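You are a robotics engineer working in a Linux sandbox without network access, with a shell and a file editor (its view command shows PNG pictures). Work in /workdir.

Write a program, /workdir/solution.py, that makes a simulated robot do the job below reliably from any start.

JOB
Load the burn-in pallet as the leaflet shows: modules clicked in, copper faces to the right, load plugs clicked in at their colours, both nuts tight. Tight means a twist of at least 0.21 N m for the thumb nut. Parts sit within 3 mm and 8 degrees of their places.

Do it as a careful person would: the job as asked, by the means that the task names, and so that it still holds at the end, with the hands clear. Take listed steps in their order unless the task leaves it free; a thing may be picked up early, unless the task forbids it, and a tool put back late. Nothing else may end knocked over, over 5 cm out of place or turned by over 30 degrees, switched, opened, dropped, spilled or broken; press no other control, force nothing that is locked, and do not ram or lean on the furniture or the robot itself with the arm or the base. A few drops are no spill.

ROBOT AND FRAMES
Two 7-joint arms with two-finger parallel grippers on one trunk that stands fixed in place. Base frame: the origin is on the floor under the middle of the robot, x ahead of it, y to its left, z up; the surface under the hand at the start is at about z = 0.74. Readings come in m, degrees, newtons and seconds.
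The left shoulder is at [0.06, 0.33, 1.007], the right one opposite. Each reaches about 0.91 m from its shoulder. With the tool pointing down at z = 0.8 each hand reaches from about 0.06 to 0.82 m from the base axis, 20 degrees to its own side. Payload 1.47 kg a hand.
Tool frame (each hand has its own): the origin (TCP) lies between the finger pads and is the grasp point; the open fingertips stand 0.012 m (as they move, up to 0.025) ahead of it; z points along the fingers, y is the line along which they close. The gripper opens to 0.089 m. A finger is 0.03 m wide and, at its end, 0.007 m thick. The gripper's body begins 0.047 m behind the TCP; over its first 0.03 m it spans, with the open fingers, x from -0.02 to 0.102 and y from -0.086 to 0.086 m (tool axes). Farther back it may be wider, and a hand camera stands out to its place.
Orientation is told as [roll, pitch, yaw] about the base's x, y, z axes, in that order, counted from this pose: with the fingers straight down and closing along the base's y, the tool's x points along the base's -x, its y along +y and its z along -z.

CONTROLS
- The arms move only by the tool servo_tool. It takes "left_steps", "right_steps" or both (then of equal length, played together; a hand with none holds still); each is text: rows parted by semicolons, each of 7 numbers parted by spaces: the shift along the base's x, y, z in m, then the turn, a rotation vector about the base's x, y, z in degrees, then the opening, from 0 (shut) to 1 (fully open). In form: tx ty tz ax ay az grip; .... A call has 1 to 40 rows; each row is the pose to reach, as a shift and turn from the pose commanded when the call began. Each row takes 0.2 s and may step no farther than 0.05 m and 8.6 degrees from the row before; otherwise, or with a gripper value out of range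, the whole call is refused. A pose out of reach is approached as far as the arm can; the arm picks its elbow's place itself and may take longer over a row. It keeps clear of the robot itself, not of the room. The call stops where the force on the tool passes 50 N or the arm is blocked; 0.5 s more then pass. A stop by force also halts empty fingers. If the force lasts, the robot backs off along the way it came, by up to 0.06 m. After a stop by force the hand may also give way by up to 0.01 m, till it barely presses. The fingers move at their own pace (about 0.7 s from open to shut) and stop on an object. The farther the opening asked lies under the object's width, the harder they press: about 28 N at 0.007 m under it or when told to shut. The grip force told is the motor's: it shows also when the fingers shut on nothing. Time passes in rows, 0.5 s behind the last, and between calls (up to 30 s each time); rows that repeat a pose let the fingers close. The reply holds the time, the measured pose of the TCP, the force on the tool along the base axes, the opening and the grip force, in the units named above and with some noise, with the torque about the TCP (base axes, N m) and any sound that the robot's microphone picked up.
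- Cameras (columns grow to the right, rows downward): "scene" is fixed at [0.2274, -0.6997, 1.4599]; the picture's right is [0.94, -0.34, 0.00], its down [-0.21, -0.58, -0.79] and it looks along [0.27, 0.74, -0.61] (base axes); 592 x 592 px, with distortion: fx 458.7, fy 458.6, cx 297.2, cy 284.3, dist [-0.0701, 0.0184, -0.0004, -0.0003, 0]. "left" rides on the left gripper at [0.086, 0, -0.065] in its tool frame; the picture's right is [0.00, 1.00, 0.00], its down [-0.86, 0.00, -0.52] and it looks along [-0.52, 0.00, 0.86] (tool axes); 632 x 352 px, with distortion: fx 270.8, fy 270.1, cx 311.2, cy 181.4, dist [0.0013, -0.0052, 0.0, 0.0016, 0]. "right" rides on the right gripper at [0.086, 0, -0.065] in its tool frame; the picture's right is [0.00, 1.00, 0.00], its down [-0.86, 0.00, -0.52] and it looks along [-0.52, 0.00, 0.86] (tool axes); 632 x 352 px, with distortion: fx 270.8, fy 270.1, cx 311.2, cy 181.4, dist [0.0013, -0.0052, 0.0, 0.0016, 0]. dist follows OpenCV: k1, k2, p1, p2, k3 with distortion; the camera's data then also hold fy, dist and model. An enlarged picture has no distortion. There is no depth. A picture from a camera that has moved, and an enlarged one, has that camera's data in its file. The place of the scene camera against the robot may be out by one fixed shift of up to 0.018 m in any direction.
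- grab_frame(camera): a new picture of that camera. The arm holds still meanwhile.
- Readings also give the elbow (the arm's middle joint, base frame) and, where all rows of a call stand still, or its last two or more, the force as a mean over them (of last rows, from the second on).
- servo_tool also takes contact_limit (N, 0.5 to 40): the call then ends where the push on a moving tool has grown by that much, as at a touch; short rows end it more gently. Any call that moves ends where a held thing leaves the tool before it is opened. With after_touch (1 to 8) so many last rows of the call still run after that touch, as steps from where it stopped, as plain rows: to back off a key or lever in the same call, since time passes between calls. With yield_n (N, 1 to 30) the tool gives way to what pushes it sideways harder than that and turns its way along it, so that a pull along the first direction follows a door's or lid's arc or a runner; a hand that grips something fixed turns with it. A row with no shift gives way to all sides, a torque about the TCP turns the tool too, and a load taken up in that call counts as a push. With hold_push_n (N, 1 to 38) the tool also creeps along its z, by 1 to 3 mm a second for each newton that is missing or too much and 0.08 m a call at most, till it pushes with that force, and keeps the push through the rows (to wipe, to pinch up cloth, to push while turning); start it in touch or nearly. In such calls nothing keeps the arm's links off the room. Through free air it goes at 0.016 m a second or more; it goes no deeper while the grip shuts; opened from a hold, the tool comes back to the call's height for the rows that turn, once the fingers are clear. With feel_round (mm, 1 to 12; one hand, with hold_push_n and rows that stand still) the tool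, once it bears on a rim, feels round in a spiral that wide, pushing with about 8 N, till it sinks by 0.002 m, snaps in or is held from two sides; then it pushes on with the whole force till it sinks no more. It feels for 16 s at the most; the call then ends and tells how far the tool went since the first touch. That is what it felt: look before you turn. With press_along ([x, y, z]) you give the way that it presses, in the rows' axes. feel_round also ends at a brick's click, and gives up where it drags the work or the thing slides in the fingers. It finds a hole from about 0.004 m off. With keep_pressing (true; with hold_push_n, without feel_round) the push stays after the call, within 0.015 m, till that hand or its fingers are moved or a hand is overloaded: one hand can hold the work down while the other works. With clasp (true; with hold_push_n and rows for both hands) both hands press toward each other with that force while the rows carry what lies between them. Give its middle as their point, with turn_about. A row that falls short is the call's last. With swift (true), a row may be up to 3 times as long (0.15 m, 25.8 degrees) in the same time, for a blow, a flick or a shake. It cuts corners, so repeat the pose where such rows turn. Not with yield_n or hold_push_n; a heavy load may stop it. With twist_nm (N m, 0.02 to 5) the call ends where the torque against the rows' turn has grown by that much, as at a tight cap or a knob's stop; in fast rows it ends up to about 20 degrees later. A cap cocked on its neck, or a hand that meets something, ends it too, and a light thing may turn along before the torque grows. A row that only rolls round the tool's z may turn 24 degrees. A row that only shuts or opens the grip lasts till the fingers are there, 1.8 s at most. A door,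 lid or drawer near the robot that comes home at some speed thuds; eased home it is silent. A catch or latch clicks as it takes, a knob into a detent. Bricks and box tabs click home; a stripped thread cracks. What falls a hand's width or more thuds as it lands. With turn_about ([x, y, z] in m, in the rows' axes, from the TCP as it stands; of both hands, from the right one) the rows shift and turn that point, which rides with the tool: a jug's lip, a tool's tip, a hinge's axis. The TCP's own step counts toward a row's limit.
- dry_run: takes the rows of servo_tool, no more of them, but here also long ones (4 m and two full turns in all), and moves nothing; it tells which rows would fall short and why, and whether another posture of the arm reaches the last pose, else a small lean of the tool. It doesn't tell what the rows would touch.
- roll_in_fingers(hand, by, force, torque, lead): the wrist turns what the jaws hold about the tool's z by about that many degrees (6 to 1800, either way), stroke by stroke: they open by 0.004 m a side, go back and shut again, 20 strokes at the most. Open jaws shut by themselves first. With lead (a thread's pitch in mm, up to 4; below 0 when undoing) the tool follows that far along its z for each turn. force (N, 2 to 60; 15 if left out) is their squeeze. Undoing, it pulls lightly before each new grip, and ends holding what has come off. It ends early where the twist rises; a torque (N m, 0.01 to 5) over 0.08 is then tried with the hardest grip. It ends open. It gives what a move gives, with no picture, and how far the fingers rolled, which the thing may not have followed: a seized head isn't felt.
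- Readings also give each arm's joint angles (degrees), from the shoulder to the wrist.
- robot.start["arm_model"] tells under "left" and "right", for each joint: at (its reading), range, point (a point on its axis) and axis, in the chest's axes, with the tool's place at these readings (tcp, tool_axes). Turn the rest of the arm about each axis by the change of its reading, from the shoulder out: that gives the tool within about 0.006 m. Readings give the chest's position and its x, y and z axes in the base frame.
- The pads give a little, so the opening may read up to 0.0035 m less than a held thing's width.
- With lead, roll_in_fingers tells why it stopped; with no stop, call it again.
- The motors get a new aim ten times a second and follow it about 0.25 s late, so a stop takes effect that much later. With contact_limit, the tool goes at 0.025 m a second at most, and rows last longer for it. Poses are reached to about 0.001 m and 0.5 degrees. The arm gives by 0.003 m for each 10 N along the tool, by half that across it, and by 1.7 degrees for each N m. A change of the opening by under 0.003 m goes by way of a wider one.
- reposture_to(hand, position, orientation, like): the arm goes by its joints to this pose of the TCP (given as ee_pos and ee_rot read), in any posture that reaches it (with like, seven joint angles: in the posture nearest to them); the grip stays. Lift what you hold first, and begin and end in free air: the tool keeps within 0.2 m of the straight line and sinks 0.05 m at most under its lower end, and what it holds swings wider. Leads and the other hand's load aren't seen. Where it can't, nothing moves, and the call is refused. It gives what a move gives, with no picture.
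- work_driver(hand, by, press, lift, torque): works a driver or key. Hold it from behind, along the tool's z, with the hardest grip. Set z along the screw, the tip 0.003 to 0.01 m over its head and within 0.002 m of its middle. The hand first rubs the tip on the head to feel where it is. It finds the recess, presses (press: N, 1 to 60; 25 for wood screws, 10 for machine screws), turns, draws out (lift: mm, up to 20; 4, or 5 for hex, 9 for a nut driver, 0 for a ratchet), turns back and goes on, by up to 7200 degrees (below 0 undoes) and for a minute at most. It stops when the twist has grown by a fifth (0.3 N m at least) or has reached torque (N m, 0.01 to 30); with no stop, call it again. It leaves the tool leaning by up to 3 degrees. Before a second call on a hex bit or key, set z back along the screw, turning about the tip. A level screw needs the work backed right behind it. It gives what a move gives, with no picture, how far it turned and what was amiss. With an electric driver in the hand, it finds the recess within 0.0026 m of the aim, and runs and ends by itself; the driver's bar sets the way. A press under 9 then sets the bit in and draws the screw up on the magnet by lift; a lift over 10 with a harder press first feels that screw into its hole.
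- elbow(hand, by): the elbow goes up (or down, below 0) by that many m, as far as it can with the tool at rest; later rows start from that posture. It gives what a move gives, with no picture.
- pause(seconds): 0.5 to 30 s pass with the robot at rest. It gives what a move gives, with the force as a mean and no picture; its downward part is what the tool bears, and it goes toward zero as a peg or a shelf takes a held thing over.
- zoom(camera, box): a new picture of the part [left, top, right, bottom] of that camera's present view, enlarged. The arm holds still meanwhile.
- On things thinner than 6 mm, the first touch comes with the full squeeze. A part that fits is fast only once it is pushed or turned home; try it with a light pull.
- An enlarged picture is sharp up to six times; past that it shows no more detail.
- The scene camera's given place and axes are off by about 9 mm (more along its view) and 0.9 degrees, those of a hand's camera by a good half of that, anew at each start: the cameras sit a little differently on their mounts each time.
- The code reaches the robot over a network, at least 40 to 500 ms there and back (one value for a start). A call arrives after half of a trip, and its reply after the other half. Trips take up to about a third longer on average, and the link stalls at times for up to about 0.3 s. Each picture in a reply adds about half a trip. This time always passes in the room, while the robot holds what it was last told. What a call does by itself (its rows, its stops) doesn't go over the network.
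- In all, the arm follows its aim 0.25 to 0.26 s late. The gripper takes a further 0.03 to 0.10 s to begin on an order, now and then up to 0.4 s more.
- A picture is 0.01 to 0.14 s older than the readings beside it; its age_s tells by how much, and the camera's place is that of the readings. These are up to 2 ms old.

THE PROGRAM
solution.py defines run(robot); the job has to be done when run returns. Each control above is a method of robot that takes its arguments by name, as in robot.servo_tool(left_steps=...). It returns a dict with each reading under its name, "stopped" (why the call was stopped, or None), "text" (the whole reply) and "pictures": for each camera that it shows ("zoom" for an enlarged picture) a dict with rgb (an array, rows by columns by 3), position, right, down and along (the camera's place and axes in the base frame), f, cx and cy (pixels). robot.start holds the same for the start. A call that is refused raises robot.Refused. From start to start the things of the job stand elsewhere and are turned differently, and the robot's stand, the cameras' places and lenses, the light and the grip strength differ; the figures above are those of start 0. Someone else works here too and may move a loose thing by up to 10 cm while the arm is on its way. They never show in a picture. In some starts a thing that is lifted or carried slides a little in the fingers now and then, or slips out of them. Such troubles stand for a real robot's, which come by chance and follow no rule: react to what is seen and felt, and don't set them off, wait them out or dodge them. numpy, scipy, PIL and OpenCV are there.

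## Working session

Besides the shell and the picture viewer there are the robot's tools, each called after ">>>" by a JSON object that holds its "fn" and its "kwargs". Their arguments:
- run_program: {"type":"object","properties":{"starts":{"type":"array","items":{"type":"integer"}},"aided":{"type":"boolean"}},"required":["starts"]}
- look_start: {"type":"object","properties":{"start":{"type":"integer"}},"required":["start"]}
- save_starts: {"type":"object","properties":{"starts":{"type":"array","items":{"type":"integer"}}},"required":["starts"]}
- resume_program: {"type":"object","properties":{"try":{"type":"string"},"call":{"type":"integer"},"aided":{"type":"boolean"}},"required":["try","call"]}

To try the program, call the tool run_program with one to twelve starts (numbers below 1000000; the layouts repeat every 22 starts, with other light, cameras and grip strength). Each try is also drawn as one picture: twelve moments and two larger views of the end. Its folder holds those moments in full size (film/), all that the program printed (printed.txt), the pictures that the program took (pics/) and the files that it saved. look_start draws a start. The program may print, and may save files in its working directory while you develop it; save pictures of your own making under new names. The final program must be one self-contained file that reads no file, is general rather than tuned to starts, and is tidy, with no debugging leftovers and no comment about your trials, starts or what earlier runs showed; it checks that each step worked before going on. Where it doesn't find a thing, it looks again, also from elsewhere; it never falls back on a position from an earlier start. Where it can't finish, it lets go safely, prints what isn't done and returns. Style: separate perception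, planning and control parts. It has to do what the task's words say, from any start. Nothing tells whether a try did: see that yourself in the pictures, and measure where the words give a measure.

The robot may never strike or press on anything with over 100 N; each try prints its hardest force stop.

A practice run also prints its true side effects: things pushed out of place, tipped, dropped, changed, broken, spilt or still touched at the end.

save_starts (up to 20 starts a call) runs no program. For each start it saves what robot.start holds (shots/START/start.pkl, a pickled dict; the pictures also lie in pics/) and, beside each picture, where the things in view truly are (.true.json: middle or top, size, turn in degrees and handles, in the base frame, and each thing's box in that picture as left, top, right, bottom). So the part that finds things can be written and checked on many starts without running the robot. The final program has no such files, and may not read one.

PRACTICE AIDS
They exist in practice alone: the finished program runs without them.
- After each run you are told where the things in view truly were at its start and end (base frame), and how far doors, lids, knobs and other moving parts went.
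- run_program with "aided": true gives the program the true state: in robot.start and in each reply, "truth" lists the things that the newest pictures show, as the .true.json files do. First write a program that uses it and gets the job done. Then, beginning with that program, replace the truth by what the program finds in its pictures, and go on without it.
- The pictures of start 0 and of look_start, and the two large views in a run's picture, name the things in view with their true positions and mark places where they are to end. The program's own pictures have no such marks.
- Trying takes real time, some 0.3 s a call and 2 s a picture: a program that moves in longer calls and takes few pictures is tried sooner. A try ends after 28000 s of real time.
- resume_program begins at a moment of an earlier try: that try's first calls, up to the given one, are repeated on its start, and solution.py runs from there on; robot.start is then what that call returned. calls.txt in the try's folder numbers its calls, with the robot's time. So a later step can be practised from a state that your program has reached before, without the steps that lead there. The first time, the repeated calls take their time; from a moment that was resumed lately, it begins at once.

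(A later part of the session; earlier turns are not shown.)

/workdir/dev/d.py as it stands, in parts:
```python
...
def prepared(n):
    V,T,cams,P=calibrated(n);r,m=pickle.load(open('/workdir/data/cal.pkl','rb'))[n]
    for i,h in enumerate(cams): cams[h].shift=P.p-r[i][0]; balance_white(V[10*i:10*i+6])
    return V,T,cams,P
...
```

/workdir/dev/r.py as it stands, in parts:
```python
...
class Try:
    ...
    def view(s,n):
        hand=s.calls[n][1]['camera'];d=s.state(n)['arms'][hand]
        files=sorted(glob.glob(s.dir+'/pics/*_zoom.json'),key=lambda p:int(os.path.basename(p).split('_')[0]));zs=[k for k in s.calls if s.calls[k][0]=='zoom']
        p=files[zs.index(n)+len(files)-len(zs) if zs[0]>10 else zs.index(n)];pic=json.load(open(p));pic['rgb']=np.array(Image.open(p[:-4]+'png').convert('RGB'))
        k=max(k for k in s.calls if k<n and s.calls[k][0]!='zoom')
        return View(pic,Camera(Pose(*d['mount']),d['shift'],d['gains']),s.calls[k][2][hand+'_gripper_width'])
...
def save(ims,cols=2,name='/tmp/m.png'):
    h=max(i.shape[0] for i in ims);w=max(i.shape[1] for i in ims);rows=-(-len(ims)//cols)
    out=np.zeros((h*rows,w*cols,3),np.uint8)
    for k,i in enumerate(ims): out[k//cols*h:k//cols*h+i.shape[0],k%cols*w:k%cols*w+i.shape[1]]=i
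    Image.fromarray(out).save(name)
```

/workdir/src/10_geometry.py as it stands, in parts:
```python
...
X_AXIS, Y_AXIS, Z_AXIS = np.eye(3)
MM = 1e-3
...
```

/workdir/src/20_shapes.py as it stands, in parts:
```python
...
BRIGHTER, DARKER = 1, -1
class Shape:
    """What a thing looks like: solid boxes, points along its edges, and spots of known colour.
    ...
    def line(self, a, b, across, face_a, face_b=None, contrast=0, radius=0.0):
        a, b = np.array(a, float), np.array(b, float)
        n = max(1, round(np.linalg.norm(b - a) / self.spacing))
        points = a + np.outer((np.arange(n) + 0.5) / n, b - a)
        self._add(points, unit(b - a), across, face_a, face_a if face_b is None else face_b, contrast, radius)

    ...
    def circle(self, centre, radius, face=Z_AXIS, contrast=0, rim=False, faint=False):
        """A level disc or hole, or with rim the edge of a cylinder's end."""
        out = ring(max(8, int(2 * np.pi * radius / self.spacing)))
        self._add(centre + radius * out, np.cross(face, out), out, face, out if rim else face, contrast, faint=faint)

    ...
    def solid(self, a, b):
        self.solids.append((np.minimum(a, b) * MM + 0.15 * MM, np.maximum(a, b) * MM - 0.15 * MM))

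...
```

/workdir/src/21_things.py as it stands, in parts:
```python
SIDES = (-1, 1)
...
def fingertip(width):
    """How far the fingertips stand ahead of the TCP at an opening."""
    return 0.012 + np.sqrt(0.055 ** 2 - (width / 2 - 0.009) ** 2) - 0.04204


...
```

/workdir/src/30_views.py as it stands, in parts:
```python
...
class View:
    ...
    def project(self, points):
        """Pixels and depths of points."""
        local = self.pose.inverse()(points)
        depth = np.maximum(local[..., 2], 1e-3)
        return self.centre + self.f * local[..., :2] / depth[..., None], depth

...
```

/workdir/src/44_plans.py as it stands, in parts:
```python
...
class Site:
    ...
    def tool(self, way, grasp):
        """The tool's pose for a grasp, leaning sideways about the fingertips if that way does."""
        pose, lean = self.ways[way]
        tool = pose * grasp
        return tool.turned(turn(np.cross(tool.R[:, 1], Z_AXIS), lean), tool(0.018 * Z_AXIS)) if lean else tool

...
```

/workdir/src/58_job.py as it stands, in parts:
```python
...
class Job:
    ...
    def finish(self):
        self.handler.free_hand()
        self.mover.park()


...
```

```bash
cd /workdir/dev; cat > q3.py <<'E'
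from r import *
def finger_shape(width):
    s=Shape(1.0);tip=fingertip(width)/MM;w=width/MM/2
    for side in SIDES:
        s.line((15.5,side*(w+1),tip),(15.5,side*(w+6),tip),Z_AXIS,X_AXIS,contrast=BRIGHTER)
        s.line((15.5,side*(w+7),tip-2),(15.5,side*(w+7),tip-10),side*Y_AXIS,X_AXIS,contrast=BRIGHTER)
    s.solid((0,0,-200),(1,1,-199))
    return s.finish()
ims=[]
for n in (1,5):
    V,T,cams,P=prepared(n)
    for i in (1,11):
        v=V[i];sh=finger_shape(v.width);im=cv2.resize(v.rgb,None,fx=5,fy=5,interpolation=cv2.INTER_CUBIC)
        im=np.uint8(255*(im/255.)**.6)
        for u,w in v.project(v.tool(sh.edges[:,:3]))[0]: cv2.circle(im,(int(((u+.5)*5-.5)*16),int(((w+.5)*5-.5)*16)),16,(255,0,255),-1,cv2.LINE_AA,4)
        for side in SIDES:
            u,w=v.project(v.tool(np.array([15.5,side*47,10])*MM))[0];ims.append(cv2.getRectSubPix(im,(400,400),(float(u*5),float(w*5+60))))
T=Try('016_start0')
for n in (6,8,24,26):
    n=min(k for k in T.calls if k>=n and T.calls[k][0]=='zoom');v=T.view(n);sh=finger_shape(v.width);im=cv2.resize(v.rgb,None,fx=5,fy=5,interpolation=cv2.INTER_CUBIC);im=np.uint8(255*(im/255.)**.6)
    for u,w in v.project(v.tool(sh.edges[:,:3]))[0]: cv2.circle(im,(int(((u+.5)*5-.5)*16),int(((w+.5)*5-.5)*16)),16,(255,0,255),-1,cv2.LINE_AA,4)
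    u,w=v.project(v.tool(np.array([15.5,0,24])*MM))[0];ims.append(cv2.getRectSubPix(im,(400,400),(float(u*5),float(w*5+100))))
save(ims,4)
E
python3 q3.py
```

```text
(no output)
```

View /tmp/m.png

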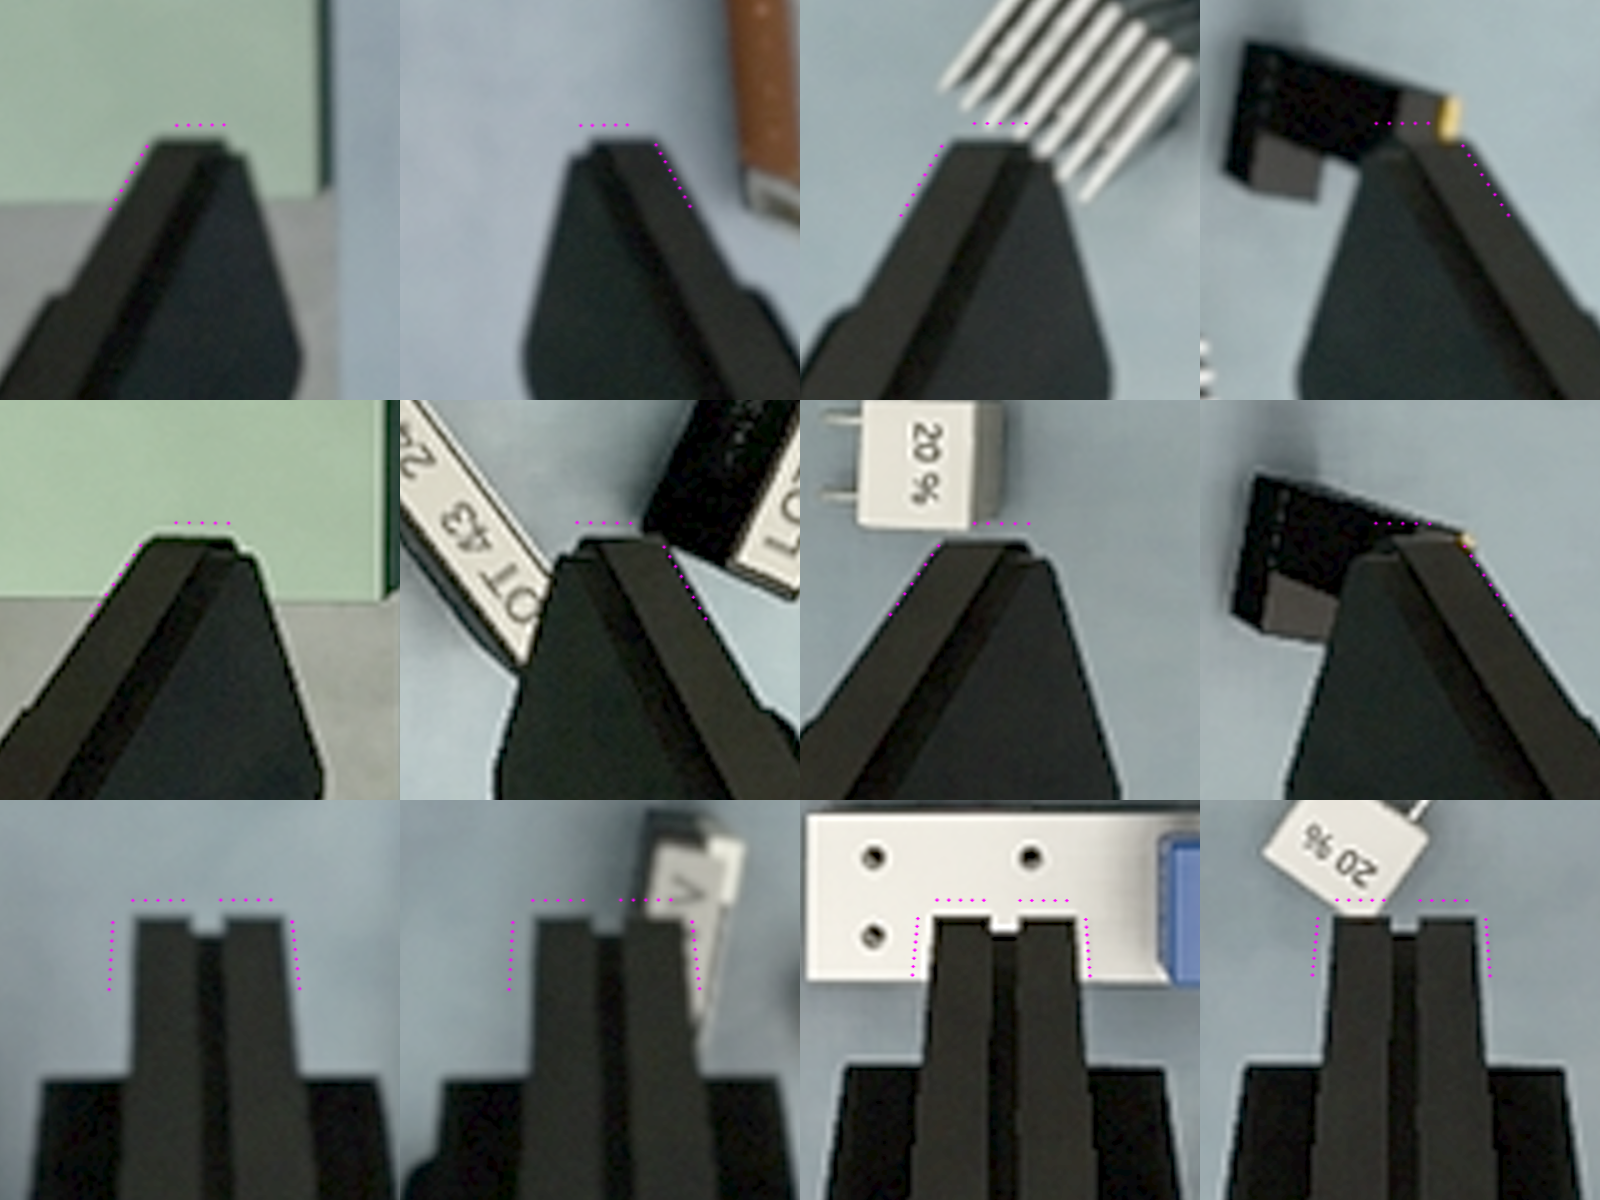

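```bash
cd /workdir; ls; wc -l src/* dev/*; ls runs | tail -20
```

```text
data
dev
pics
runs
shots
solution.py
src
start0
     17 src/00_header.py
    114 src/10_geometry.py
     94 src/20_shapes.py
    142 src/21_things.py
     81 src/22_kinds.py
     27 src/23_fittings.py
    121 src/30_views.py
    125 src/32_fit.py
    183 src/34_detect.py
    183 src/36_bench.py
     33 src/38_held.py
    101 src/40_kinematics.py
    120 src/42_grasps.py
    264 src/44_plans.py
     74 src/46_routes.py
    139 src/50_arm.py
    100 src/52_mover.py
    100 src/54_scout.py
    218 src/56_handler.py
     72 src/58_job.py
      0 dev/__pycache__
     68 dev/ba.py
      7 dev/build.py
     21 dev/cal22.py
     32 dev/d.py
     13 dev/fit_leaf.py
     42 dev/fit_pallet.py
     64 dev/fit_parts.py
    151 dev/harness.py
     22 dev/kintest.py
      7 dev/load.py
      0 dev/m22.pkl
     16 dev/maps.py
     21 dev/o1.py
     14 dev/o2.py
      6 dev/p1.py
     23 dev/p2.py
     16 dev/p3.py
      7 dev/q1.py
     10 dev/q2.py
     23 dev/q3.py
     33 dev/r.py
     84 dev/shapes_dev.py
     13 dev/sheet.py
      4 dev/sheet2.py
     33 dev/survey_run.py
     13 dev/t1.py
     30 dev/t2.py
     13 dev/t3.py
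     10 dev/t4.py
     22 dev/t5.py
     11 dev/t6.py
     14 dev/t7.py
     98 dev/xlib.py
   3249 total
012_start0
012_start10
012_start11
012_start12
012_start13
012_start14
012_start15
012_start16
012_start17
012_start7
012_start8
012_start9
013_start18
013_start19
014_start16
014_start4
015_start3
015_start4
016_start0
016_start3wc: dev/__pycache__: Is a directory
```

```bash
cd /workdir; cat src/00_header.py src/10_geometry.py src/20_shapes.py src/21_things.py
```

```text
"""Load the burn-in pallet as its leaflet shows.

The hand cameras survey the bench and are calibrated on the pallet. Every part is then found by
its edges, carried with a grasp that is checked for reach and clearance, measured again in the
fingers, and put in its place: modules, heat sinks, load plugs, sleeves, locking bar, thumb nuts.

The file has five parts: geometry, models, perception, planning, control.
"""
import itertools
from dataclasses import dataclass, field
from functools import cached_property, lru_cache

import cv2
import numpy as np
from scipy import fft, ndimage
from scipy.optimize import linear_sum_assignment
from scipy.spatial.transform import Rotation
# =============================================================================
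# Geometry
# =============================================================================

X_AXIS, Y_AXIS, Z_AXIS = np.eye(3)
MM = 1e-3


def unit(v):
    v = np.asarray(v, float)
    return v / np.maximum(np.linalg.norm(v, axis=-1, keepdims=True), 1e-12)


def dot(a, b):
    return np.einsum("...i,...i->...", a, b)


def ring(count):
    """Level unit vectors all the way round."""
    angles = 2 * np.pi * np.arange(count) / count
    return np.column_stack([np.cos(angles), np.sin(angles), np.zeros(count)])


def corners_of(low, high):
    return np.array(list(itertools.product(*zip(low, high))), float)


def turn(axis, degrees):
    """Rotation matrix about an axis."""
    return Rotation.from_rotvec(unit(axis) * np.radians(degrees)).as_matrix()


def rotation_vector(matrix):
    return Rotation.from_matrix(matrix).as_rotvec(degrees=True)


def wrap(degrees):
    return (degrees + 180.0) % 360.0 - 180.0


class Pose:
    """A rigid transform: rotation R, then shift p."""

    def __init__(self, p=(0.0, 0.0, 0.0), R=None):
        self.p = np.array(p, float)
        self.R = np.eye(3) if R is None else np.array(R, float)

    def __mul__(self, other):
        return Pose(self.R @ other.p + self.p, self.R @ other.R)

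    def __call__(self, points):
        return np.asarray(points, float) @ self.R.T + self.p

    def inverse(self):
        return Pose(-self.R.T @ self.p, self.R.T)

    def shifted(self, shift):
        return Pose(self.p + shift, self.R)

    def raised(self, height):
        return self.shifted(height * Z_AXIS)

    def turned(self, rotation, about=None):
        """This pose after a rotation in the parent frame about a point (its own origin by default)."""
        about = self.p if about is None else about
        return Pose(about + rotation @ (self.p - about), rotation @ self.R)

    def nudged(self, twist):
        """This pose after a small shift and turn (radians) about its origin, in the parent frame."""
        return self.turned(Rotation.from_rotvec(twist[3:]).as_matrix()).shifted(twist[:3])

    def toward(self, other, share):
        """The pose that lies a share of the way to another."""
        twist = np.hstack([other.p - self.p, np.radians(rotation_vector(other.R @ self.R.T))])
        return self.nudged(share * twist)

    def gap(self, other):
        """Distance and angle in degrees to another pose."""
        return np.linalg.norm(self.p - other.p), np.linalg.norm(rotation_vector(other.R @ self.R.T))

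    @property
    def yaw(self):
        return np.degrees(np.arctan2(self.R[1, 0], self.R[0, 0]))


def flat_pose(x, y, z, yaw=0.0):
    return Pose((x, y, z), turn(Z_AXIS, yaw))


def evenly_spaced(path, shift, degrees):
    """Poses along a path, after its first, no farther apart than a shift and a turn; corners are kept."""
    poses = []
    for a, b in zip(path, path[1:]):
        distance, angle = a.gap(b)
        count = max(1, int(np.ceil(max(distance / shift, angle / degrees) - 1e-6)))
        poses += [a.toward(b, (k + 1) / count) for k in range(count)]
    return poses


def nearest_on(path, point):
    """The pose along a path that lies nearest to a point."""
    shares = [np.clip(dot(point - a.p, b.p - a.p) / max(dot(b.p - a.p, b.p - a.p), 1e-12), 0, 1) for a, b in zip(path, path[1:])]
    return min(map(Pose.toward, path, path[1:], shares), key=lambda pose: np.linalg.norm(pose.p - point))


def hidden_by_boxes(points, eye, boxes):
    """Which points are hidden from the eye by axis-aligned boxes (an array of low and high corners)."""
    enter, leave = np.zeros((len(boxes), len(points))), np.ones((len(boxes), len(points)))
    for k in range(3 if len(boxes) else 0):
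        ray = eye[k] - points[:, k]
        slope = 1.0 / np.where(np.abs(ray) < 1e-9, 1e-9, ray)
        a, b = (boxes[:, 0, k, None] - points[:, k]) * slope, (boxes[:, 1, k, None] - points[:, k]) * slope
        enter, leave = np.maximum(enter, np.minimum(a, b)), np.minimum(leave, np.maximum(a, b))
    return (enter < leave).any(axis=0)
# =============================================================================
# Models: how things look, and the room they take
# =============================================================================

BRIGHTER, DARKER = 1, -1


class Shape:
    """What a thing looks like: solid boxes, points along its edges, and spots of known colour.

    Sizes are given in mm and kept in m. Each edge point has a tangent, a direction across the
    edge, the normals of the two faces that meet there, a rounding radius, and a contrast: whether
    it gets brighter or darker across the edge, or 0 if that depends on the light. Faint edges help
    a fit where they show, and are not missed where they don't.
    """

    def __init__(self, spacing):
        self.spacing, self.creases = spacing, True
        self.edges, self.solids, self.spots, self.tones = [], [], [], []

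    def _add(self, points, tangents, across, face_a, face_b, contrast, radius=0.0, faint=False):
        n = len(points)
        vectors = [np.broadcast_to(v, (n, 3)) for v in (np.asarray(points) * MM, tangents, across, face_a, face_b)]
        self.edges.append(np.hstack(vectors + [np.tile((contrast, radius * MM, faint), (n, 1))]))

    def line(self, a, b, across, face_a, face_b=None, contrast=0, radius=0.0):
        a, b = np.array(a, float), np.array(b, float)
        n = max(1, round(np.linalg.norm(b - a) / self.spacing))
        points = a + np.outer((np.arange(n) + 0.5) / n, b - a)
        self._add(points, unit(b - a), across, face_a, face_a if face_b is None else face_b, contrast, radius)

    def rectangle(self, centre, half_x, half_y, contrast=0):
        """The outline of a patch that faces up."""
        u, v = half_x * X_AXIS, half_y * Y_AXIS
        for out, along in ((u, v), (-u, v), (v, u), (-v, u)):
            self.line(centre + out - along, centre + out + along, unit(out), Z_AXIS, contrast=contrast)

    def circle(self, centre, radius, face=Z_AXIS, contrast=0, rim=False, faint=False):
        """A level disc or hole, or with rim the edge of a cylinder's end."""
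        out = ring(max(8, int(2 * np.pi * radius / self.spacing)))
        self._add(centre + radius * out, np.cross(face, out), out, face, out if rim else face, contrast, faint=faint)

    def rod(self, x, y, low, high, radius, contrast=0):
        """The two outlines of an upright cylinder's side."""
        for side in (1, -1):
            self.line((x, y, low), (x, y, high), np.zeros(3), np.zeros(3), contrast=contrast, radius=side * radius)

    def solid(self, a, b):
        self.solids.append((np.minimum(a, b) * MM + 0.15 * MM, np.maximum(a, b) * MM - 0.15 * MM))

    def box(self, low, high, radius, creases=True):
        """A solid box with rounded edges; without creases they show only as outlines."""
        self.creases = creases
        self.solid(np.add(low, 0.6 * radius), np.subtract(high, 0.6 * radius))
        ends = np.array([np.add(low, radius), np.subtract(high, radius)], float)
        for (i, j), side_i, side_j in itertools.product(((0, 1), (1, 2), (2, 0)), (0, 1), (0, 1)):
            face_i, face_j = np.eye(3)[i] * (2 * side_i - 1), np.eye(3)[j] * (2 * side_j - 1)
            a, b = ends.copy()
            a[i] = b[i] = ends[side_i, i]
            a[j] = b[j] = ends[side_j, j]
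            self.line(a, b, unit(face_i + face_j), face_i, face_j, radius=radius)

    def paint(self, tone, faces, points):
        points = np.array(list(points), float)
        self.spots.append(np.hstack([points * MM, np.broadcast_to(faces, points.shape)]))
        self.tones += [tone] * len(points)

    def finish(self):
        self.edges, self.spots = np.vstack(self.edges), np.vstack(self.spots or [np.zeros((0, 6))])
        self.solids, self.tones = np.array(self.solids), np.array(self.tones)
        self.radius = np.linalg.norm(self.edges[:, :3], axis=1).max()
        return self

    def edges_from(self, eye):
        """The edge points that an eye (in the shape's frame) sees: points, tangents, across, contrast, faint."""
        points, tangents, across, face_a, face_b = np.split(self.edges[:, :15], 5, axis=1)
        contrast, radius, faint = self.edges[:, 15:].T
        sight = unit(eye - points)
        a, b = dot(sight, face_a), dot(sight, face_b)
        is_rod, is_crease = ~face_a.any(axis=1), (np.minimum(a, b) > 0) & (dot(face_a, face_b) < 0.5) & (contrast == 0)
        outline = unit(np.cross(tangents, sight))
        outline *= np.sign(np.where(is_rod, radius, dot(outline, across)))[:, None]
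        across = np.where(((radius != 0) & ~is_crease)[:, None], outline, across)
        points = points + np.abs(radius)[:, None] * across
        keep = (is_rod | (np.maximum(a, b) > 0.15)) & (np.abs(dot(sight, tangents)) < 0.96)
        keep &= ~is_crease | (self.creases & (np.minimum(a, b) > 0.15))
        keep[keep] = ~hidden_by_boxes(points[keep], eye, self.solids)
        return points[keep], tangents[keep], across[keep], contrast[keep], (is_crease | (faint > 0))[keep]

    def spots_from(self, eye):
        """The coloured spots that an eye sees well, and their tones."""
        points, faces = np.split(self.spots, 2, axis=1)
        keep = (dot(unit(eye - points), faces) > 0.25) & ~hidden_by_boxes(points, eye, self.solids)
        return points[keep], self.tones[keep]
SIDES = (-1, 1)
COLOURS = ("blue", "red", "orange", "yellow", "white")
SLOT_X, STUD_X, ROW_Y, SOCKET_Y, LABEL_Y = (-104, -52, 0, 52, 104), (-150, 150), 25, -58, -76
BOARD_TOP, STUD_TOP, PIN_X = 14, 106, (-9.5, 9.5)
RACK_Y, RACK_TOP = (-76, -38, 0, 38, 76), 21
grid = itertools.product


def pallet_shape():
    shape = Shape(3.0)
    shape.solid((-170, -85, 0), (170, 85, BOARD_TOP))
    shape.rectangle((0, 0, BOARD_TOP), 168.8, 83.9)
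    shape.paint("green", Z_AXIS, grid((-135, 135), (-60, -30, 0, 60), [BOARD_TOP]))
    for x, y in grid((-160, 160), (-75, 75)):
        shape.circle((x, y, 14.9), 2.8, contrast=DARKER)
    for x in STUD_X:
        shape.rod(x, ROW_Y, 24, 84, 3.85)
        shape.circle((x, ROW_Y, STUD_TOP), 3.0)
    for x in SLOT_X:
        shape.solid((x - 18, SOCKET_Y - 10, BOARD_TOP), (x + 18, SOCKET_Y + 10, 29.7))
        shape.rectangle((x, SOCKET_Y, 29.7), 18.0, 10.0)
        shape.rectangle((x, LABEL_Y, BOARD_TOP), 18.15, 6.15)
        for pin in PIN_X:
            shape.circle((x + pin, SOCKET_Y, 29.7), 2.15, contrast=BRIGHTER)
        for side in SIDES:
            floor, end = x + side * 13.6, ROW_Y + side * 48.9
            shape.line((floor, ROW_Y - 20, 17.5), (floor, ROW_Y + 20, 17.5), side * X_AXIS, Z_AXIS, contrast=DARKER)
            shape.line((x - 12, end, 33.7), (x + 12, end, 33.7), side * Y_AXIS, Z_AXIS, contrast=DARKER)
            shape.solid((x - 13.9, end, BOARD_TOP), (x + 13.9, end - side * 3, 33.7))
            for out in SIDES:
                wall, start = x + out * 13.9, ROW_Y + side * 21
                shape.line((wall, start, 33.7), (wall, end, 33.7), out * X_AXIS, Z_AXIS, contrast=DARKER)
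                shape.solid((wall, start, BOARD_TOP), (wall - out * 3, end, 33.7))
    return shape.finish()


def rack_shape():
    shape = Shape(3.0)
    shape.solid((-20, -92, 0), (20, 92, RACK_TOP))
    shape.rectangle((0, 0, RACK_TOP), 20, 92, DARKER)
    shape.paint("plug", Z_AXIS, grid((-17, 17), (-88, -57, -19, 19, 57, 88), [RACK_TOP]))
    for x, y in grid(PIN_X, RACK_Y):
        shape.circle((x, y, RACK_TOP), 3.0, contrast=BRIGHTER, faint=True)
    return shape.finish()


def module_shape():
    shape = Shape(2.5)
    shape.box((-10, -45, 0), (10, 45, 42), radius=1.0, creases=False)
    shape.line((-7.6, -41, 42), (-7.6, 41, 42), -X_AXIS, Z_AXIS, contrast=DARKER)
    shape.line((7.6, -41, 42), (7.6, 30, 42), X_AXIS, Z_AXIS, contrast=DARKER)
    shape.line((-7.6, -41.2, 42), (7.6, -41.2, 42), -Y_AXIS, Z_AXIS, contrast=DARKER)
    shape.line((-7.6, 41.2, 42), (3, 41.2, 42), Y_AXIS, Z_AXIS, contrast=DARKER)
    shape.paint("white", Z_AXIS, grid((-5.5, 5.5), (-37, 6, 12), [42]))
    shape.paint("copper", X_AXIS, grid([10], (-30, -15, 0, 15), (14, 28)))
    shape.paint("black", -X_AXIS, grid([-10], (-34, -30, 30, 34), (14, 28)))
    for side in SIDES:
        shape.paint("black", side * Y_AXIS, grid([-2], [side * 45], (14, 28)))
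    return shape.finish()


def sink_shape():
    shape = Shape(2.5)
    shape.solid((-13, -20, 34), (13, 20, 38))
    for side in SIDES:
        shape.solid((side * 10.8, -20, 0), (side * 13, 20, 38))
        shape.line((-10.8, side * 20.4, 34), (10.8, side * 20.4, 34), -Z_AXIS, side * Y_AXIS)
        for end in SIDES:
            x, y, inner, face = side * 19, end * 20.4, side * 10.8, end * Y_AXIS
            shape.line((x, y, 0), (x, y, 54), side * X_AXIS, face, side * X_AXIS)
            shape.line((inner, y, 3), (inner, y, 34), -side * X_AXIS, face)
            shape.line((inner, y, 0), (x, y, 0), -Z_AXIS, face, -Z_AXIS)
        shape.line((side * 10.8, -20, 0), (side * 10.8, 20, 0), -side * X_AXIS, -Z_AXIS)
    for y in 6.5 * np.arange(-3, 4):
        shape.solid((-19, y - 0.9, 38), (19, y + 0.9, 54))
        for side in SIDES:
            x, flank = side * 19, y + side * 0.9
            shape.solid((side * 13, y - 0.9, 0), (x, y + 0.9, 38))
            shape.line((-19, flank, 54), (19, flank, 54), side * Y_AXIS, Z_AXIS, side * Y_AXIS, DARKER)
            shape.line((x, y - 0.9, 54), (x, y + 0.9, 54), side * X_AXIS, Z_AXIS)
    return shape.finish()


def plug_shape():
    shape = Shape(2.0)
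    shape.box((-16, -8, 0), (16, 8, 28), radius=1.5)
    shape.paint("plug", Z_AXIS, grid((-10, -3, 3, 10), (-3, 3), [28]))
    for side in SIDES:
        shape.paint("plug", side * Y_AXIS, grid((-11, -4, 4, 11), [side * 8], (4, 9)))
        shape.paint("plug", side * X_AXIS, grid([side * 16], [0], (8, 20)))
    for x in PIN_X:
        shape.rod(x, 0, -12, 0, 1.8)
        shape.line((x - 0.5, 0, -14), (x + 0.5, 0, -14), -Z_AXIS, Y_AXIS, -Y_AXIS)
    return shape.finish()


def sleeve_shape():
    shape = Shape(2.0)
    shape.rod(0, 0, 1, 65, 11.0, BRIGHTER)
    for x, y in ((4.2, 10.1), (7.7, 7.7), (10.1, 4.2)):
        shape.solid((-x, -y, 0), (x, y, 66))
    for z, face in ((0, -Z_AXIS), (66, Z_AXIS)):
        shape.circle((0, 0, z), 11.0, face, rim=True)
        shape.circle((0, 0, z), 4.8, face, BRIGHTER, faint=True)
        shape.paint("black", face, ring(8) * 8 + (0, 0, z))
    for z in (12, 33, 54):
        shape.paint("black", ring(8), ring(8) * 11 + (0, 0, z))
    return shape.finish()


def nut_shape():
    shape = Shape(2.0)
    shape.rod(0, 0, 7, 17, 15.0)
    shape.solid((-10, -10, 0), (10, 10, 18))
    shape.circle((0, 0, 18), 14.6, rim=True)
    shape.circle((0, 0, 18), 4.4, contrast=BRIGHTER)
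    shape.paint("grey", Z_AXIS, ring(8) * 9.5 + (0, 0, 18))
    return shape.finish()


def bar_shape():
    shape = Shape(4.0)
    shape.box((-165, -14, 0), (165, 14, 12), radius=0.5)
    for z, face in ((0, -Z_AXIS), (12, Z_AXIS)):
        shape.paint("blue", face, grid(np.linspace(-135, 135, 10), [0], [z]))
        for x in STUD_X:
            shape.circle((x, 0, z), 4.5, face)
    return shape.finish()


def fingertip(width):
    """How far the fingertips stand ahead of the TCP at an opening."""
    return 0.012 + np.sqrt(0.055 ** 2 - (width / 2 - 0.009) ** 2) - 0.04204


def finger_boxes(width):
    """Pads, ribs, pivots and links of both fingers in the tool frame."""
    pieces = [(15.5, 0, 7, -39, 0), (8, 7, 13.5, -40, -9), (14, 5, 19, -52, -38),
              (7, 12, 30, -60, -45), (7, 24, 42, -68, -52), (7, 36, 57, -77, -60)]
    boxes = np.array([((-x, inner, back), (x, outer, front)) for x, inner, outer, back, front in pieces]) * MM
    boxes += (0, width / 2, fingertip(width))
    return np.vstack([boxes, np.sort(boxes * (1, -1, 1), axis=1)])
```

```bash
cd /workdir; cat src/22_kinds.py src/23_fittings.py src/30_views.py src/32_fit.py
```

```text
HALF_TURN = turn(Z_AXIS, 180)
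UPRIGHT, INVERTED = np.eye(3), turn(Y_AXIS, 180)
X_UP, X_DOWN, Y_UP, Y_DOWN = turn(Y_AXIS, -90), turn(Y_AXIS, 90), turn(X_AXIS, 90), turn(X_AXIS, -90)


@dataclass(eq=False)
class Kind:
    """A kind of thing: its looks, its box in mm, the ways it can lie (the usual one first), and the
    turns about its middle that leave it as it is."""
    name: str
    shape: Shape
    low: tuple
    high: tuple
    rests: tuple = (UPRIGHT,)
    twins: tuple = (UPRIGHT, HALF_TURN)
    is_round: bool = False

    @cached_property
    def corners(self):
        if self.is_round:
            return np.vstack([ring(16) * self.high[0] + z * Z_AXIS for z in (self.low[2], self.high[2])]) * MM
        return corners_of(self.low, self.high) * MM

    @cached_property
    def middle(self):
        return self.corners.mean(axis=0)

    @cached_property
    def pieces(self):
        """The corners of convex pieces that together hold the thing."""
        if self is not PALLET:
            return [self.corners]
        studs = [np.vstack([ring(8) * 4 + (x, ROW_Y, z) for z in (0, STUD_TOP)]) * MM for x in STUD_X]
        floors = [corners_of((x - 14, ROW_Y - 49, 0), (x + 14, ROW_Y + 49, 18)) * MM for x in SLOT_X]
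        return studs + floors + [corners_of(*box) for box in self.shape.solids]

    def resting(self, rest, x, y, floor, yaw):
        """Its pose when it lies on a floor with its middle over a point."""
        R = turn(Z_AXIS, yaw) @ rest
        return Pose((x, y, floor) - (R @ self.middle) * (1, 1, 0) - (self.corners @ R[2]).min() * Z_AXIS, R)

    def twin_poses(self, pose):
        """All the poses that look like this one."""
        spins = [turn(Z_AXIS, spin) for spin in range(0, 360, 15 if self.is_round else 360)]
        return [pose * Pose().turned(spin @ twin, self.middle) for twin in self.twins for spin in spins]


PALLET = Kind("pallet", pallet_shape(), (-170, -85, 0), (170, 85, BOARD_TOP), twins=(UPRIGHT,))
RACK = Kind("rack", rack_shape(), (-20, -92, 0), (20, 92, RACK_TOP))
MODULE = Kind("power module", module_shape(), (-10, -45, 0), (10, 45, 42),
              (UPRIGHT, X_UP, X_DOWN, INVERTED, Y_UP, Y_DOWN), twins=(UPRIGHT,))
SINK = Kind("heat sink", sink_shape(), (-19, -20.4, 0), (19, 20.4, 54), (UPRIGHT, X_UP, Y_UP, INVERTED))
PLUG = Kind("load plug", plug_shape(), (-16, -8, -14), (16, 8, 28), (Y_UP, X_UP, INVERTED))
SLEEVE = Kind("sleeve", sleeve_shape(), (-11, -11, 0), (11, 11, 66), (UPRIGHT, X_UP), (UPRIGHT, INVERTED), True)
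BAR = Kind("locking bar", bar_shape(), (-165, -14, 0), (165, 14, 12))
NUT = Kind("thumb nut", nut_shape(), (-15, -15, 0), (15, 15, 18), (UPRIGHT,), (UPRIGHT,), True)
PARTS = {MODULE: 5, SINK: 5, PLUG: 5, SLEEVE: 2, BAR: 1, NUT: 2}


@dataclass(eq=False)
class Thing:
    """A thing on the bench. Its holder is the pallet or rack that it sits in."""
    kind: Kind
    pose: Pose
    colour: str = ""
    holder: "Thing" = None

    def __str__(self):
        return f"{self.colour} {self.kind.name}".strip()

    @property
    def middle(self):
        return self.pose(self.kind.middle)

    def overlaps(self, other):
        for a, b in ((self, other), (other, self)):
            core = b.pose.inverse()(a.pose(a.kind.middle + np.linspace(0, 0.8, 5)[:, None, None]
                                           * (a.kind.corners - a.kind.middle))) / MM
            if ((core > b.kind.low) & (core < b.kind.high)).all(axis=-1).any():
                return True
        return False


@dataclass(frozen=True)
class Fitting:
    """How a kind of part goes in: its seats (mm, on the pallet), the way from the first touch to the
    seat (mm), the most that the tool may be tilted, the push (N), and whether it clicks."""
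    xs: tuple
    y: float
    z: float
    entry: float
    tilt: float
    push: float
    clicks: bool = False

    def seat(self, x):
        return Pose(np.array([x, self.y, self.z]) * MM)


FITTINGS = {
    MODULE: Fitting(SLOT_X, ROW_Y, 18, entry=16, tilt=30, push=20, clicks=True),
    SINK: Fitting(SLOT_X, ROW_Y, 26, entry=34, tilt=30, push=8),
    PLUG: Fitting(SLOT_X, SOCKET_Y, 30, entry=14, tilt=66, push=12, clicks=True),
    SLEEVE: Fitting(STUD_X, ROW_Y, 14, entry=92, tilt=30, push=8),
    BAR: Fitting((0,), ROW_Y, 80, entry=26, tilt=12, push=8),
    NUT: Fitting(STUD_X, ROW_Y, 100.3, entry=6, tilt=0, push=6),
}
TIGHT_NUT_Z, THREAD_PITCH = 92, 1.25
# =============================================================================
# Perception: pictures
# =============================================================================

NOMINAL_CAMERA = Pose((0.08625, 0.0, -0.0641), [(0, -0.8558, -0.5173), (1, 0, 0), (0, -0.5173, 0.8558)])
BENCH_TINT = np.array([0.84, 1.0, 1.14])

# Ranges of hue (degrees), saturation, and brightness against the picture's median.
TONES = {
    "black": ((-20, 340), (0.0, 1.0), (0.0, 0.38)),
    "white": ((-20, 340), (0.0, 0.13), (0.8, 9.0)),
    "grey": ((-20, 340), (0.0, 0.17), (0.35, 9.0)),
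    "bench": ((180, 235), (0.12, 0.42), (0.4, 9.0)),
    "copper": ((8, 40), (0.3, 1.0), (0.2, 0.95)),
    "green": ((115, 175), (0.35, 1.0), (0.25, 9.0)),
    "blue": ((205, 240), (0.48, 1.0), (0.25, 9.0)),
    "red": ((-20, 10), (0.35, 1.0), (0.25, 9.0)),
    "orange": ((10, 35), (0.4, 1.0), (0.3, 9.0)),
    "yellow": ((35, 70), (0.4, 1.0), (0.3, 9.0)),
}


def has_tone(hsv, tone):
    if tone == "plug":
        return np.any([has_tone(hsv, colour) for colour in (*COLOURS, "grey")], axis=0)
    low, high = np.transpose(TONES[tone])
    return ((hsv >= low) & (hsv <= high)).all(axis=-1)


@dataclass
class Camera:
    """What has been learned about a hand's camera: its mount, its arm's offset, its colour cast."""
    mount: Pose = field(default_factory=Pose)
    shift: np.ndarray = field(default_factory=lambda: np.zeros(3))
    gains: np.ndarray = field(default_factory=lambda: np.ones(3))


class View:
    """One undistorted picture from a hand's camera."""

    def __init__(self, picture, camera, width):
        self.rgb, self.camera, self.width = picture["rgb"], camera, width
        self.f, self.centre = picture["f"], np.array([picture["cx"], picture["cy"]])
        self.size = np.array(self.rgb.shape[1::-1])
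        u, _, v = np.linalg.svd(np.column_stack([picture[axis] for axis in ("right", "down", "along")]))
        self.told = Pose(picture["position"], u @ v)

    @property
    def pose(self):
        return self.told.shifted(self.camera.shift) * self.camera.mount

    @property
    def tool(self):
        return self.told.shifted(self.camera.shift) * NOMINAL_CAMERA.inverse()

    @cached_property
    def level(self):
        return max(np.median(self.rgb[..., 1][self.clear]), 1.0)

    def project(self, points):
        """Pixels and depths of points."""
        local = self.pose.inverse()(points)
        depth = np.maximum(local[..., 2], 1e-3)
        return self.centre + self.f * local[..., :2] / depth[..., None], depth

    def lift(self, pixels, height):
        """The points at a height that pixels show."""
        rays = np.insert((pixels - self.centre) / self.f, 2, 1.0, axis=-1) @ self.pose.R.T
        return self.pose.p + rays * ((height - self.pose.p[2]) / np.minimum(rays[..., 2:], -0.05))

    def sees(self, points, covers=()):
        """Which points lie in the picture, hidden neither by the fingers nor by the covers (pose, boxes)."""
        pixels, _ = self.project(points)
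        seen = ((pixels > 3) & (pixels < self.size - 4)).all(axis=1)
        for pose, boxes in ((self.tool, finger_boxes(self.width)), *covers):
            inverse = pose.inverse()
            seen[seen] = ~hidden_by_boxes(inverse(points[seen]), inverse(self.pose.p), boxes)
        return seen

    def sample(self, image, pixels):
        return cv2.remap(image, np.float32(pixels), None, cv2.INTER_LINEAR, borderMode=cv2.BORDER_REPLICATE)

    def balanced(self, rgb):
        """Colours of this picture as hue, saturation and brightness, free of cast and exposure."""
        hsv = cv2.cvtColor(np.float32(rgb * self.camera.gains / self.level), cv2.COLOR_RGB2HSV)
        hsv[..., 0] = (hsv[..., 0] + 20) % 360 - 20
        return hsv

    @property
    def hsv(self):
        return self.balanced(cv2.GaussianBlur(self.rgb, None, 1.0))

    def colours_at(self, points):
        return self.balanced(self.sample(self.rgb, self.project(points)[0][None]))[0]

    @cached_property
    def clear(self):
        """A mask of the pixels that look down past the fingers."""
        across, down = ((np.arange(count) - centre) / self.f for count, centre in zip(self.size, self.centre))
        rise = self.pose.R[2]
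        mask = np.uint8(rise[0] * across + rise[1] * down[:, None] + rise[2] < -0.2)
        for low, high in finger_boxes(self.width):
            pixels, _ = self.project(self.tool(corners_of(low - 0.002, high + 0.002)))
            cv2.fillConvexPoly(mask, cv2.convexHull(np.int32(pixels)), 0)
        return mask > 0


def balance_white(views):
    """Learn a camera's colour cast from pictures that show mostly bench."""
    pixels = np.vstack([view.rgb[view.clear][::17] for view in views]) + 1.0
    tints = pixels / pixels[:, 1:2]
    tint = np.median(tints, axis=0)
    for _ in range(3):
        tint = np.median(tints[np.abs(tints - tint).max(axis=1) < 0.06], axis=0)
    views[0].camera.gains = BENCH_TINT / tint


def viewing_pose(target, distance, yaw, tilt):
    """The tool pose from which the camera faces a point."""
    camera = Pose(R=tool_rotation(yaw, tilt)) * NOMINAL_CAMERA
    return Pose(target - distance * camera.R[:, 2] - camera.p, tool_rotation(yaw, tilt))
# =============================================================================
# Perception: fitting shapes to edges
# =============================================================================

EDGE_STEP = 0.5
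WEAK_EDGE = 3.0


def slack(shift, degrees, axes=np.eye(3)):
    """How far a pose may be off along and about three axes, as six twists."""
    return np.diag(np.hstack([shift, np.radians(degrees)])) @ np.kron(np.eye(2), axes.T)


class EdgeScan:
    """The edges that a picture shows on short lines across the edges of a shape.

    Each row belongs to one visible point of the shape: where on its line edges peak (offsets, m) and
    how clearly (weights), and how the point moves along the line with a twist of shape or camera.
    """

    def __init__(self, shape, pose, view, reach, covers):
        camera = view.pose
        points, tangents, across, contrast, faint = shape.edges_from(pose.inverse()(camera.p))
        seen = view.sees(pose(points), covers)
        self.count = seen.sum()
        if not self.count:
            return
        points, self.faint = pose(points[seen]), faint[seen]
        normals = unit(np.cross(tangents[seen] @ pose.R.T, points - camera.p))
        normals *= np.where(dot(normals, across[seen] @ pose.R.T) < 0, -1.0, 1.0)[:, None]
        self.motion = np.hstack([normals, np.cross(points - pose.p, normals),
                                 -normals @ camera.R, -np.cross(points - camera.p, normals) @ camera.R])
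        pixels, depth = view.project(points)
        in_picture = normals @ camera.R[:, :2]
        self.pixel = depth / view.f * np.linalg.norm(in_picture, axis=1)
        self.noise = np.hypot(0.6 * self.pixel, 0.4 * MM)
        self.reach = np.maximum(reach, 1.6 * self.pixel)
        self._find_peaks(view, pixels, unit(in_picture), contrast[seen, None])

    def _find_peaks(self, view, pixels, normals, contrast):
        half = int(np.median(self.reach / self.pixel) / EDGE_STEP) + 6
        steps = EDGE_STEP * np.arange(-half, half + 1)
        lines, sideways = pixels[:, None] + steps[:, None] * normals[:, None], normals[:, None, ::-1] * (-1, 1)
        profile = sum(np.float32(view.sample(view.rgb, lines + k * sideways)) for k in (-1, 0, 1)) / 3
        slope = ndimage.gaussian_filter1d(profile, 0.8 / EDGE_STEP, axis=1, order=1) / EDGE_STEP
        strength = np.where(contrast != 0, np.maximum(contrast * slope.mean(axis=2), 0), np.sqrt(dot(slope, slope) / 3))
        before, here, after = strength[:, :-2], strength[:, 1:-1], strength[:, 2:]
        between = np.clip(0.5 * (before - after) / np.minimum(before - 2 * here + after, -1e-6), -1, 1)
        self.offsets = (steps[1:-1] + EDGE_STEP * between) * self.pixel[:, None]
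        self.weights = ((here > before) & (here >= after)) * here ** 2 / (here ** 2 + WEAK_EDGE ** 2)

    def nearest(self, spread):
        """For each point the offset and weight of the clearest edge, allowing for its distance."""
        merit = self.weights * np.exp(-0.5 * (self.offsets / spread[:, None]) ** 2)
        best = (np.arange(self.count), merit.argmax(axis=1))
        return self.offsets[best], self.weights[best], merit[best]

    def votes(self, twists):
        """How many points would lie on an edge after each twist of the shape."""
        spread = self.noise / self.pixel / EDGE_STEP
        field = ndimage.gaussian_filter1d(self.weights, np.median(spread), axis=1) * np.median(spread)
        steps = (self.motion[:, :6] / (self.pixel[:, None] * EDGE_STEP)) @ twists.T + field.shape[1] / 2
        return np.take_along_axis(field, np.clip(steps.astype(int), 0, field.shape[1] - 1), axis=1).sum(axis=0)


def scan_edges(shape, pose, views, reach, covers):
    return [scan for scan in (EdgeScan(shape, pose, view, reach, covers) for view in views) if scan.count]


def search_shape(shape, pose, views, freedom, covers=()):
    """Try every pose within a freedom of up to three ways, in steps of about 1 mm, and keep the best."""
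    ways = freedom[freedom.any(axis=1)]
    travel = np.linalg.norm(ways[:, :3], axis=1) + np.linalg.norm(ways[:, 3:], axis=1) * shape.radius
    shares = np.array(list(grid(*(np.linspace(-1, 1, 2 * min(int(t / MM), 10) + 3) for t in travel))))
    scans = scan_edges(shape, pose, views, np.linalg.norm(travel), covers)
    votes = sum(scan.votes(shares @ ways) for scan in scans) * (1 - 0.02 * dot(shares, shares))
    return pose.nudged(shares[np.argmax(votes)] @ ways) if scans else pose


def fit_shape(shape, pose, views, freedom, reaches=(2, 1.5, 1), covers=(), mount_freedom=None):
    """Move a shape until its edges lie on those of the pictures, looking less far (mm) at each pass.

    With a mount freedom, the mount of the views' camera is corrected as well.
    """
    twists = np.zeros((12, 12))
    twists[:6, :6], twists[6:, 6:] = freedom, 0 if mount_freedom is None else mount_freedom
    moved = np.zeros(12)
    for reach in np.array(reaches) * MM:
        scans = scan_edges(shape, pose, views, reach, covers)
        if not scans:
            break
        error, weight, _ = np.hstack([scan.nearest(0.7 * scan.reach) for scan in scans])
        noise, scale = np.hstack([(scan.noise, 0.3 * scan.reach) for scan in scans])
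        jacobian, step = np.vstack([scan.motion for scan in scans]) @ twists.T, np.zeros(12)
        for _ in range(6):
            weighted = jacobian.T * (weight / noise ** 2 / (1 + ((error - jacobian @ step) / scale) ** 2))
            step = np.linalg.solve(weighted @ jacobian + np.eye(12), weighted @ error - moved)
        moved += step
        pose = pose.nudged((step @ twists)[:6])
        if mount_freedom is not None:
            views[0].camera.mount = views[0].camera.mount * Pose().nudged((step @ twists)[6:])
    return pose


def edge_support(shape, pose, views, covers=()):
    """The share of a shape's visible edges that the pictures bear out."""
    hits = [scan.nearest(scan.noise)[2][~scan.faint] for scan in scan_edges(shape, pose, views, 1.0 * MM, covers)]
    return sum(map(np.sum, hits)) / max(sum(map(len, hits)), 20)


def tone_support(shape, pose, views, covers=()):
    """The share of a shape's visible spots that have their colour."""
    good, total = 1.0, 1.0
    for view in views:
        points, tones = shape.spots_from(pose.inverse()(view.pose.p))
        seen = view.sees(pose(points), covers)
        if seen.any():
            hsv, tones = view.colours_at(pose(points[seen])), tones[seen]
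            good += sum(has_tone(hsv[tones == tone], tone).sum() for tone in set(tones))
            total += seen.sum()
    return good / total


def likeness(shape, pose, views, covers=()):
    return edge_support(shape, pose, views, covers) * tone_support(shape, pose, views, covers)
```

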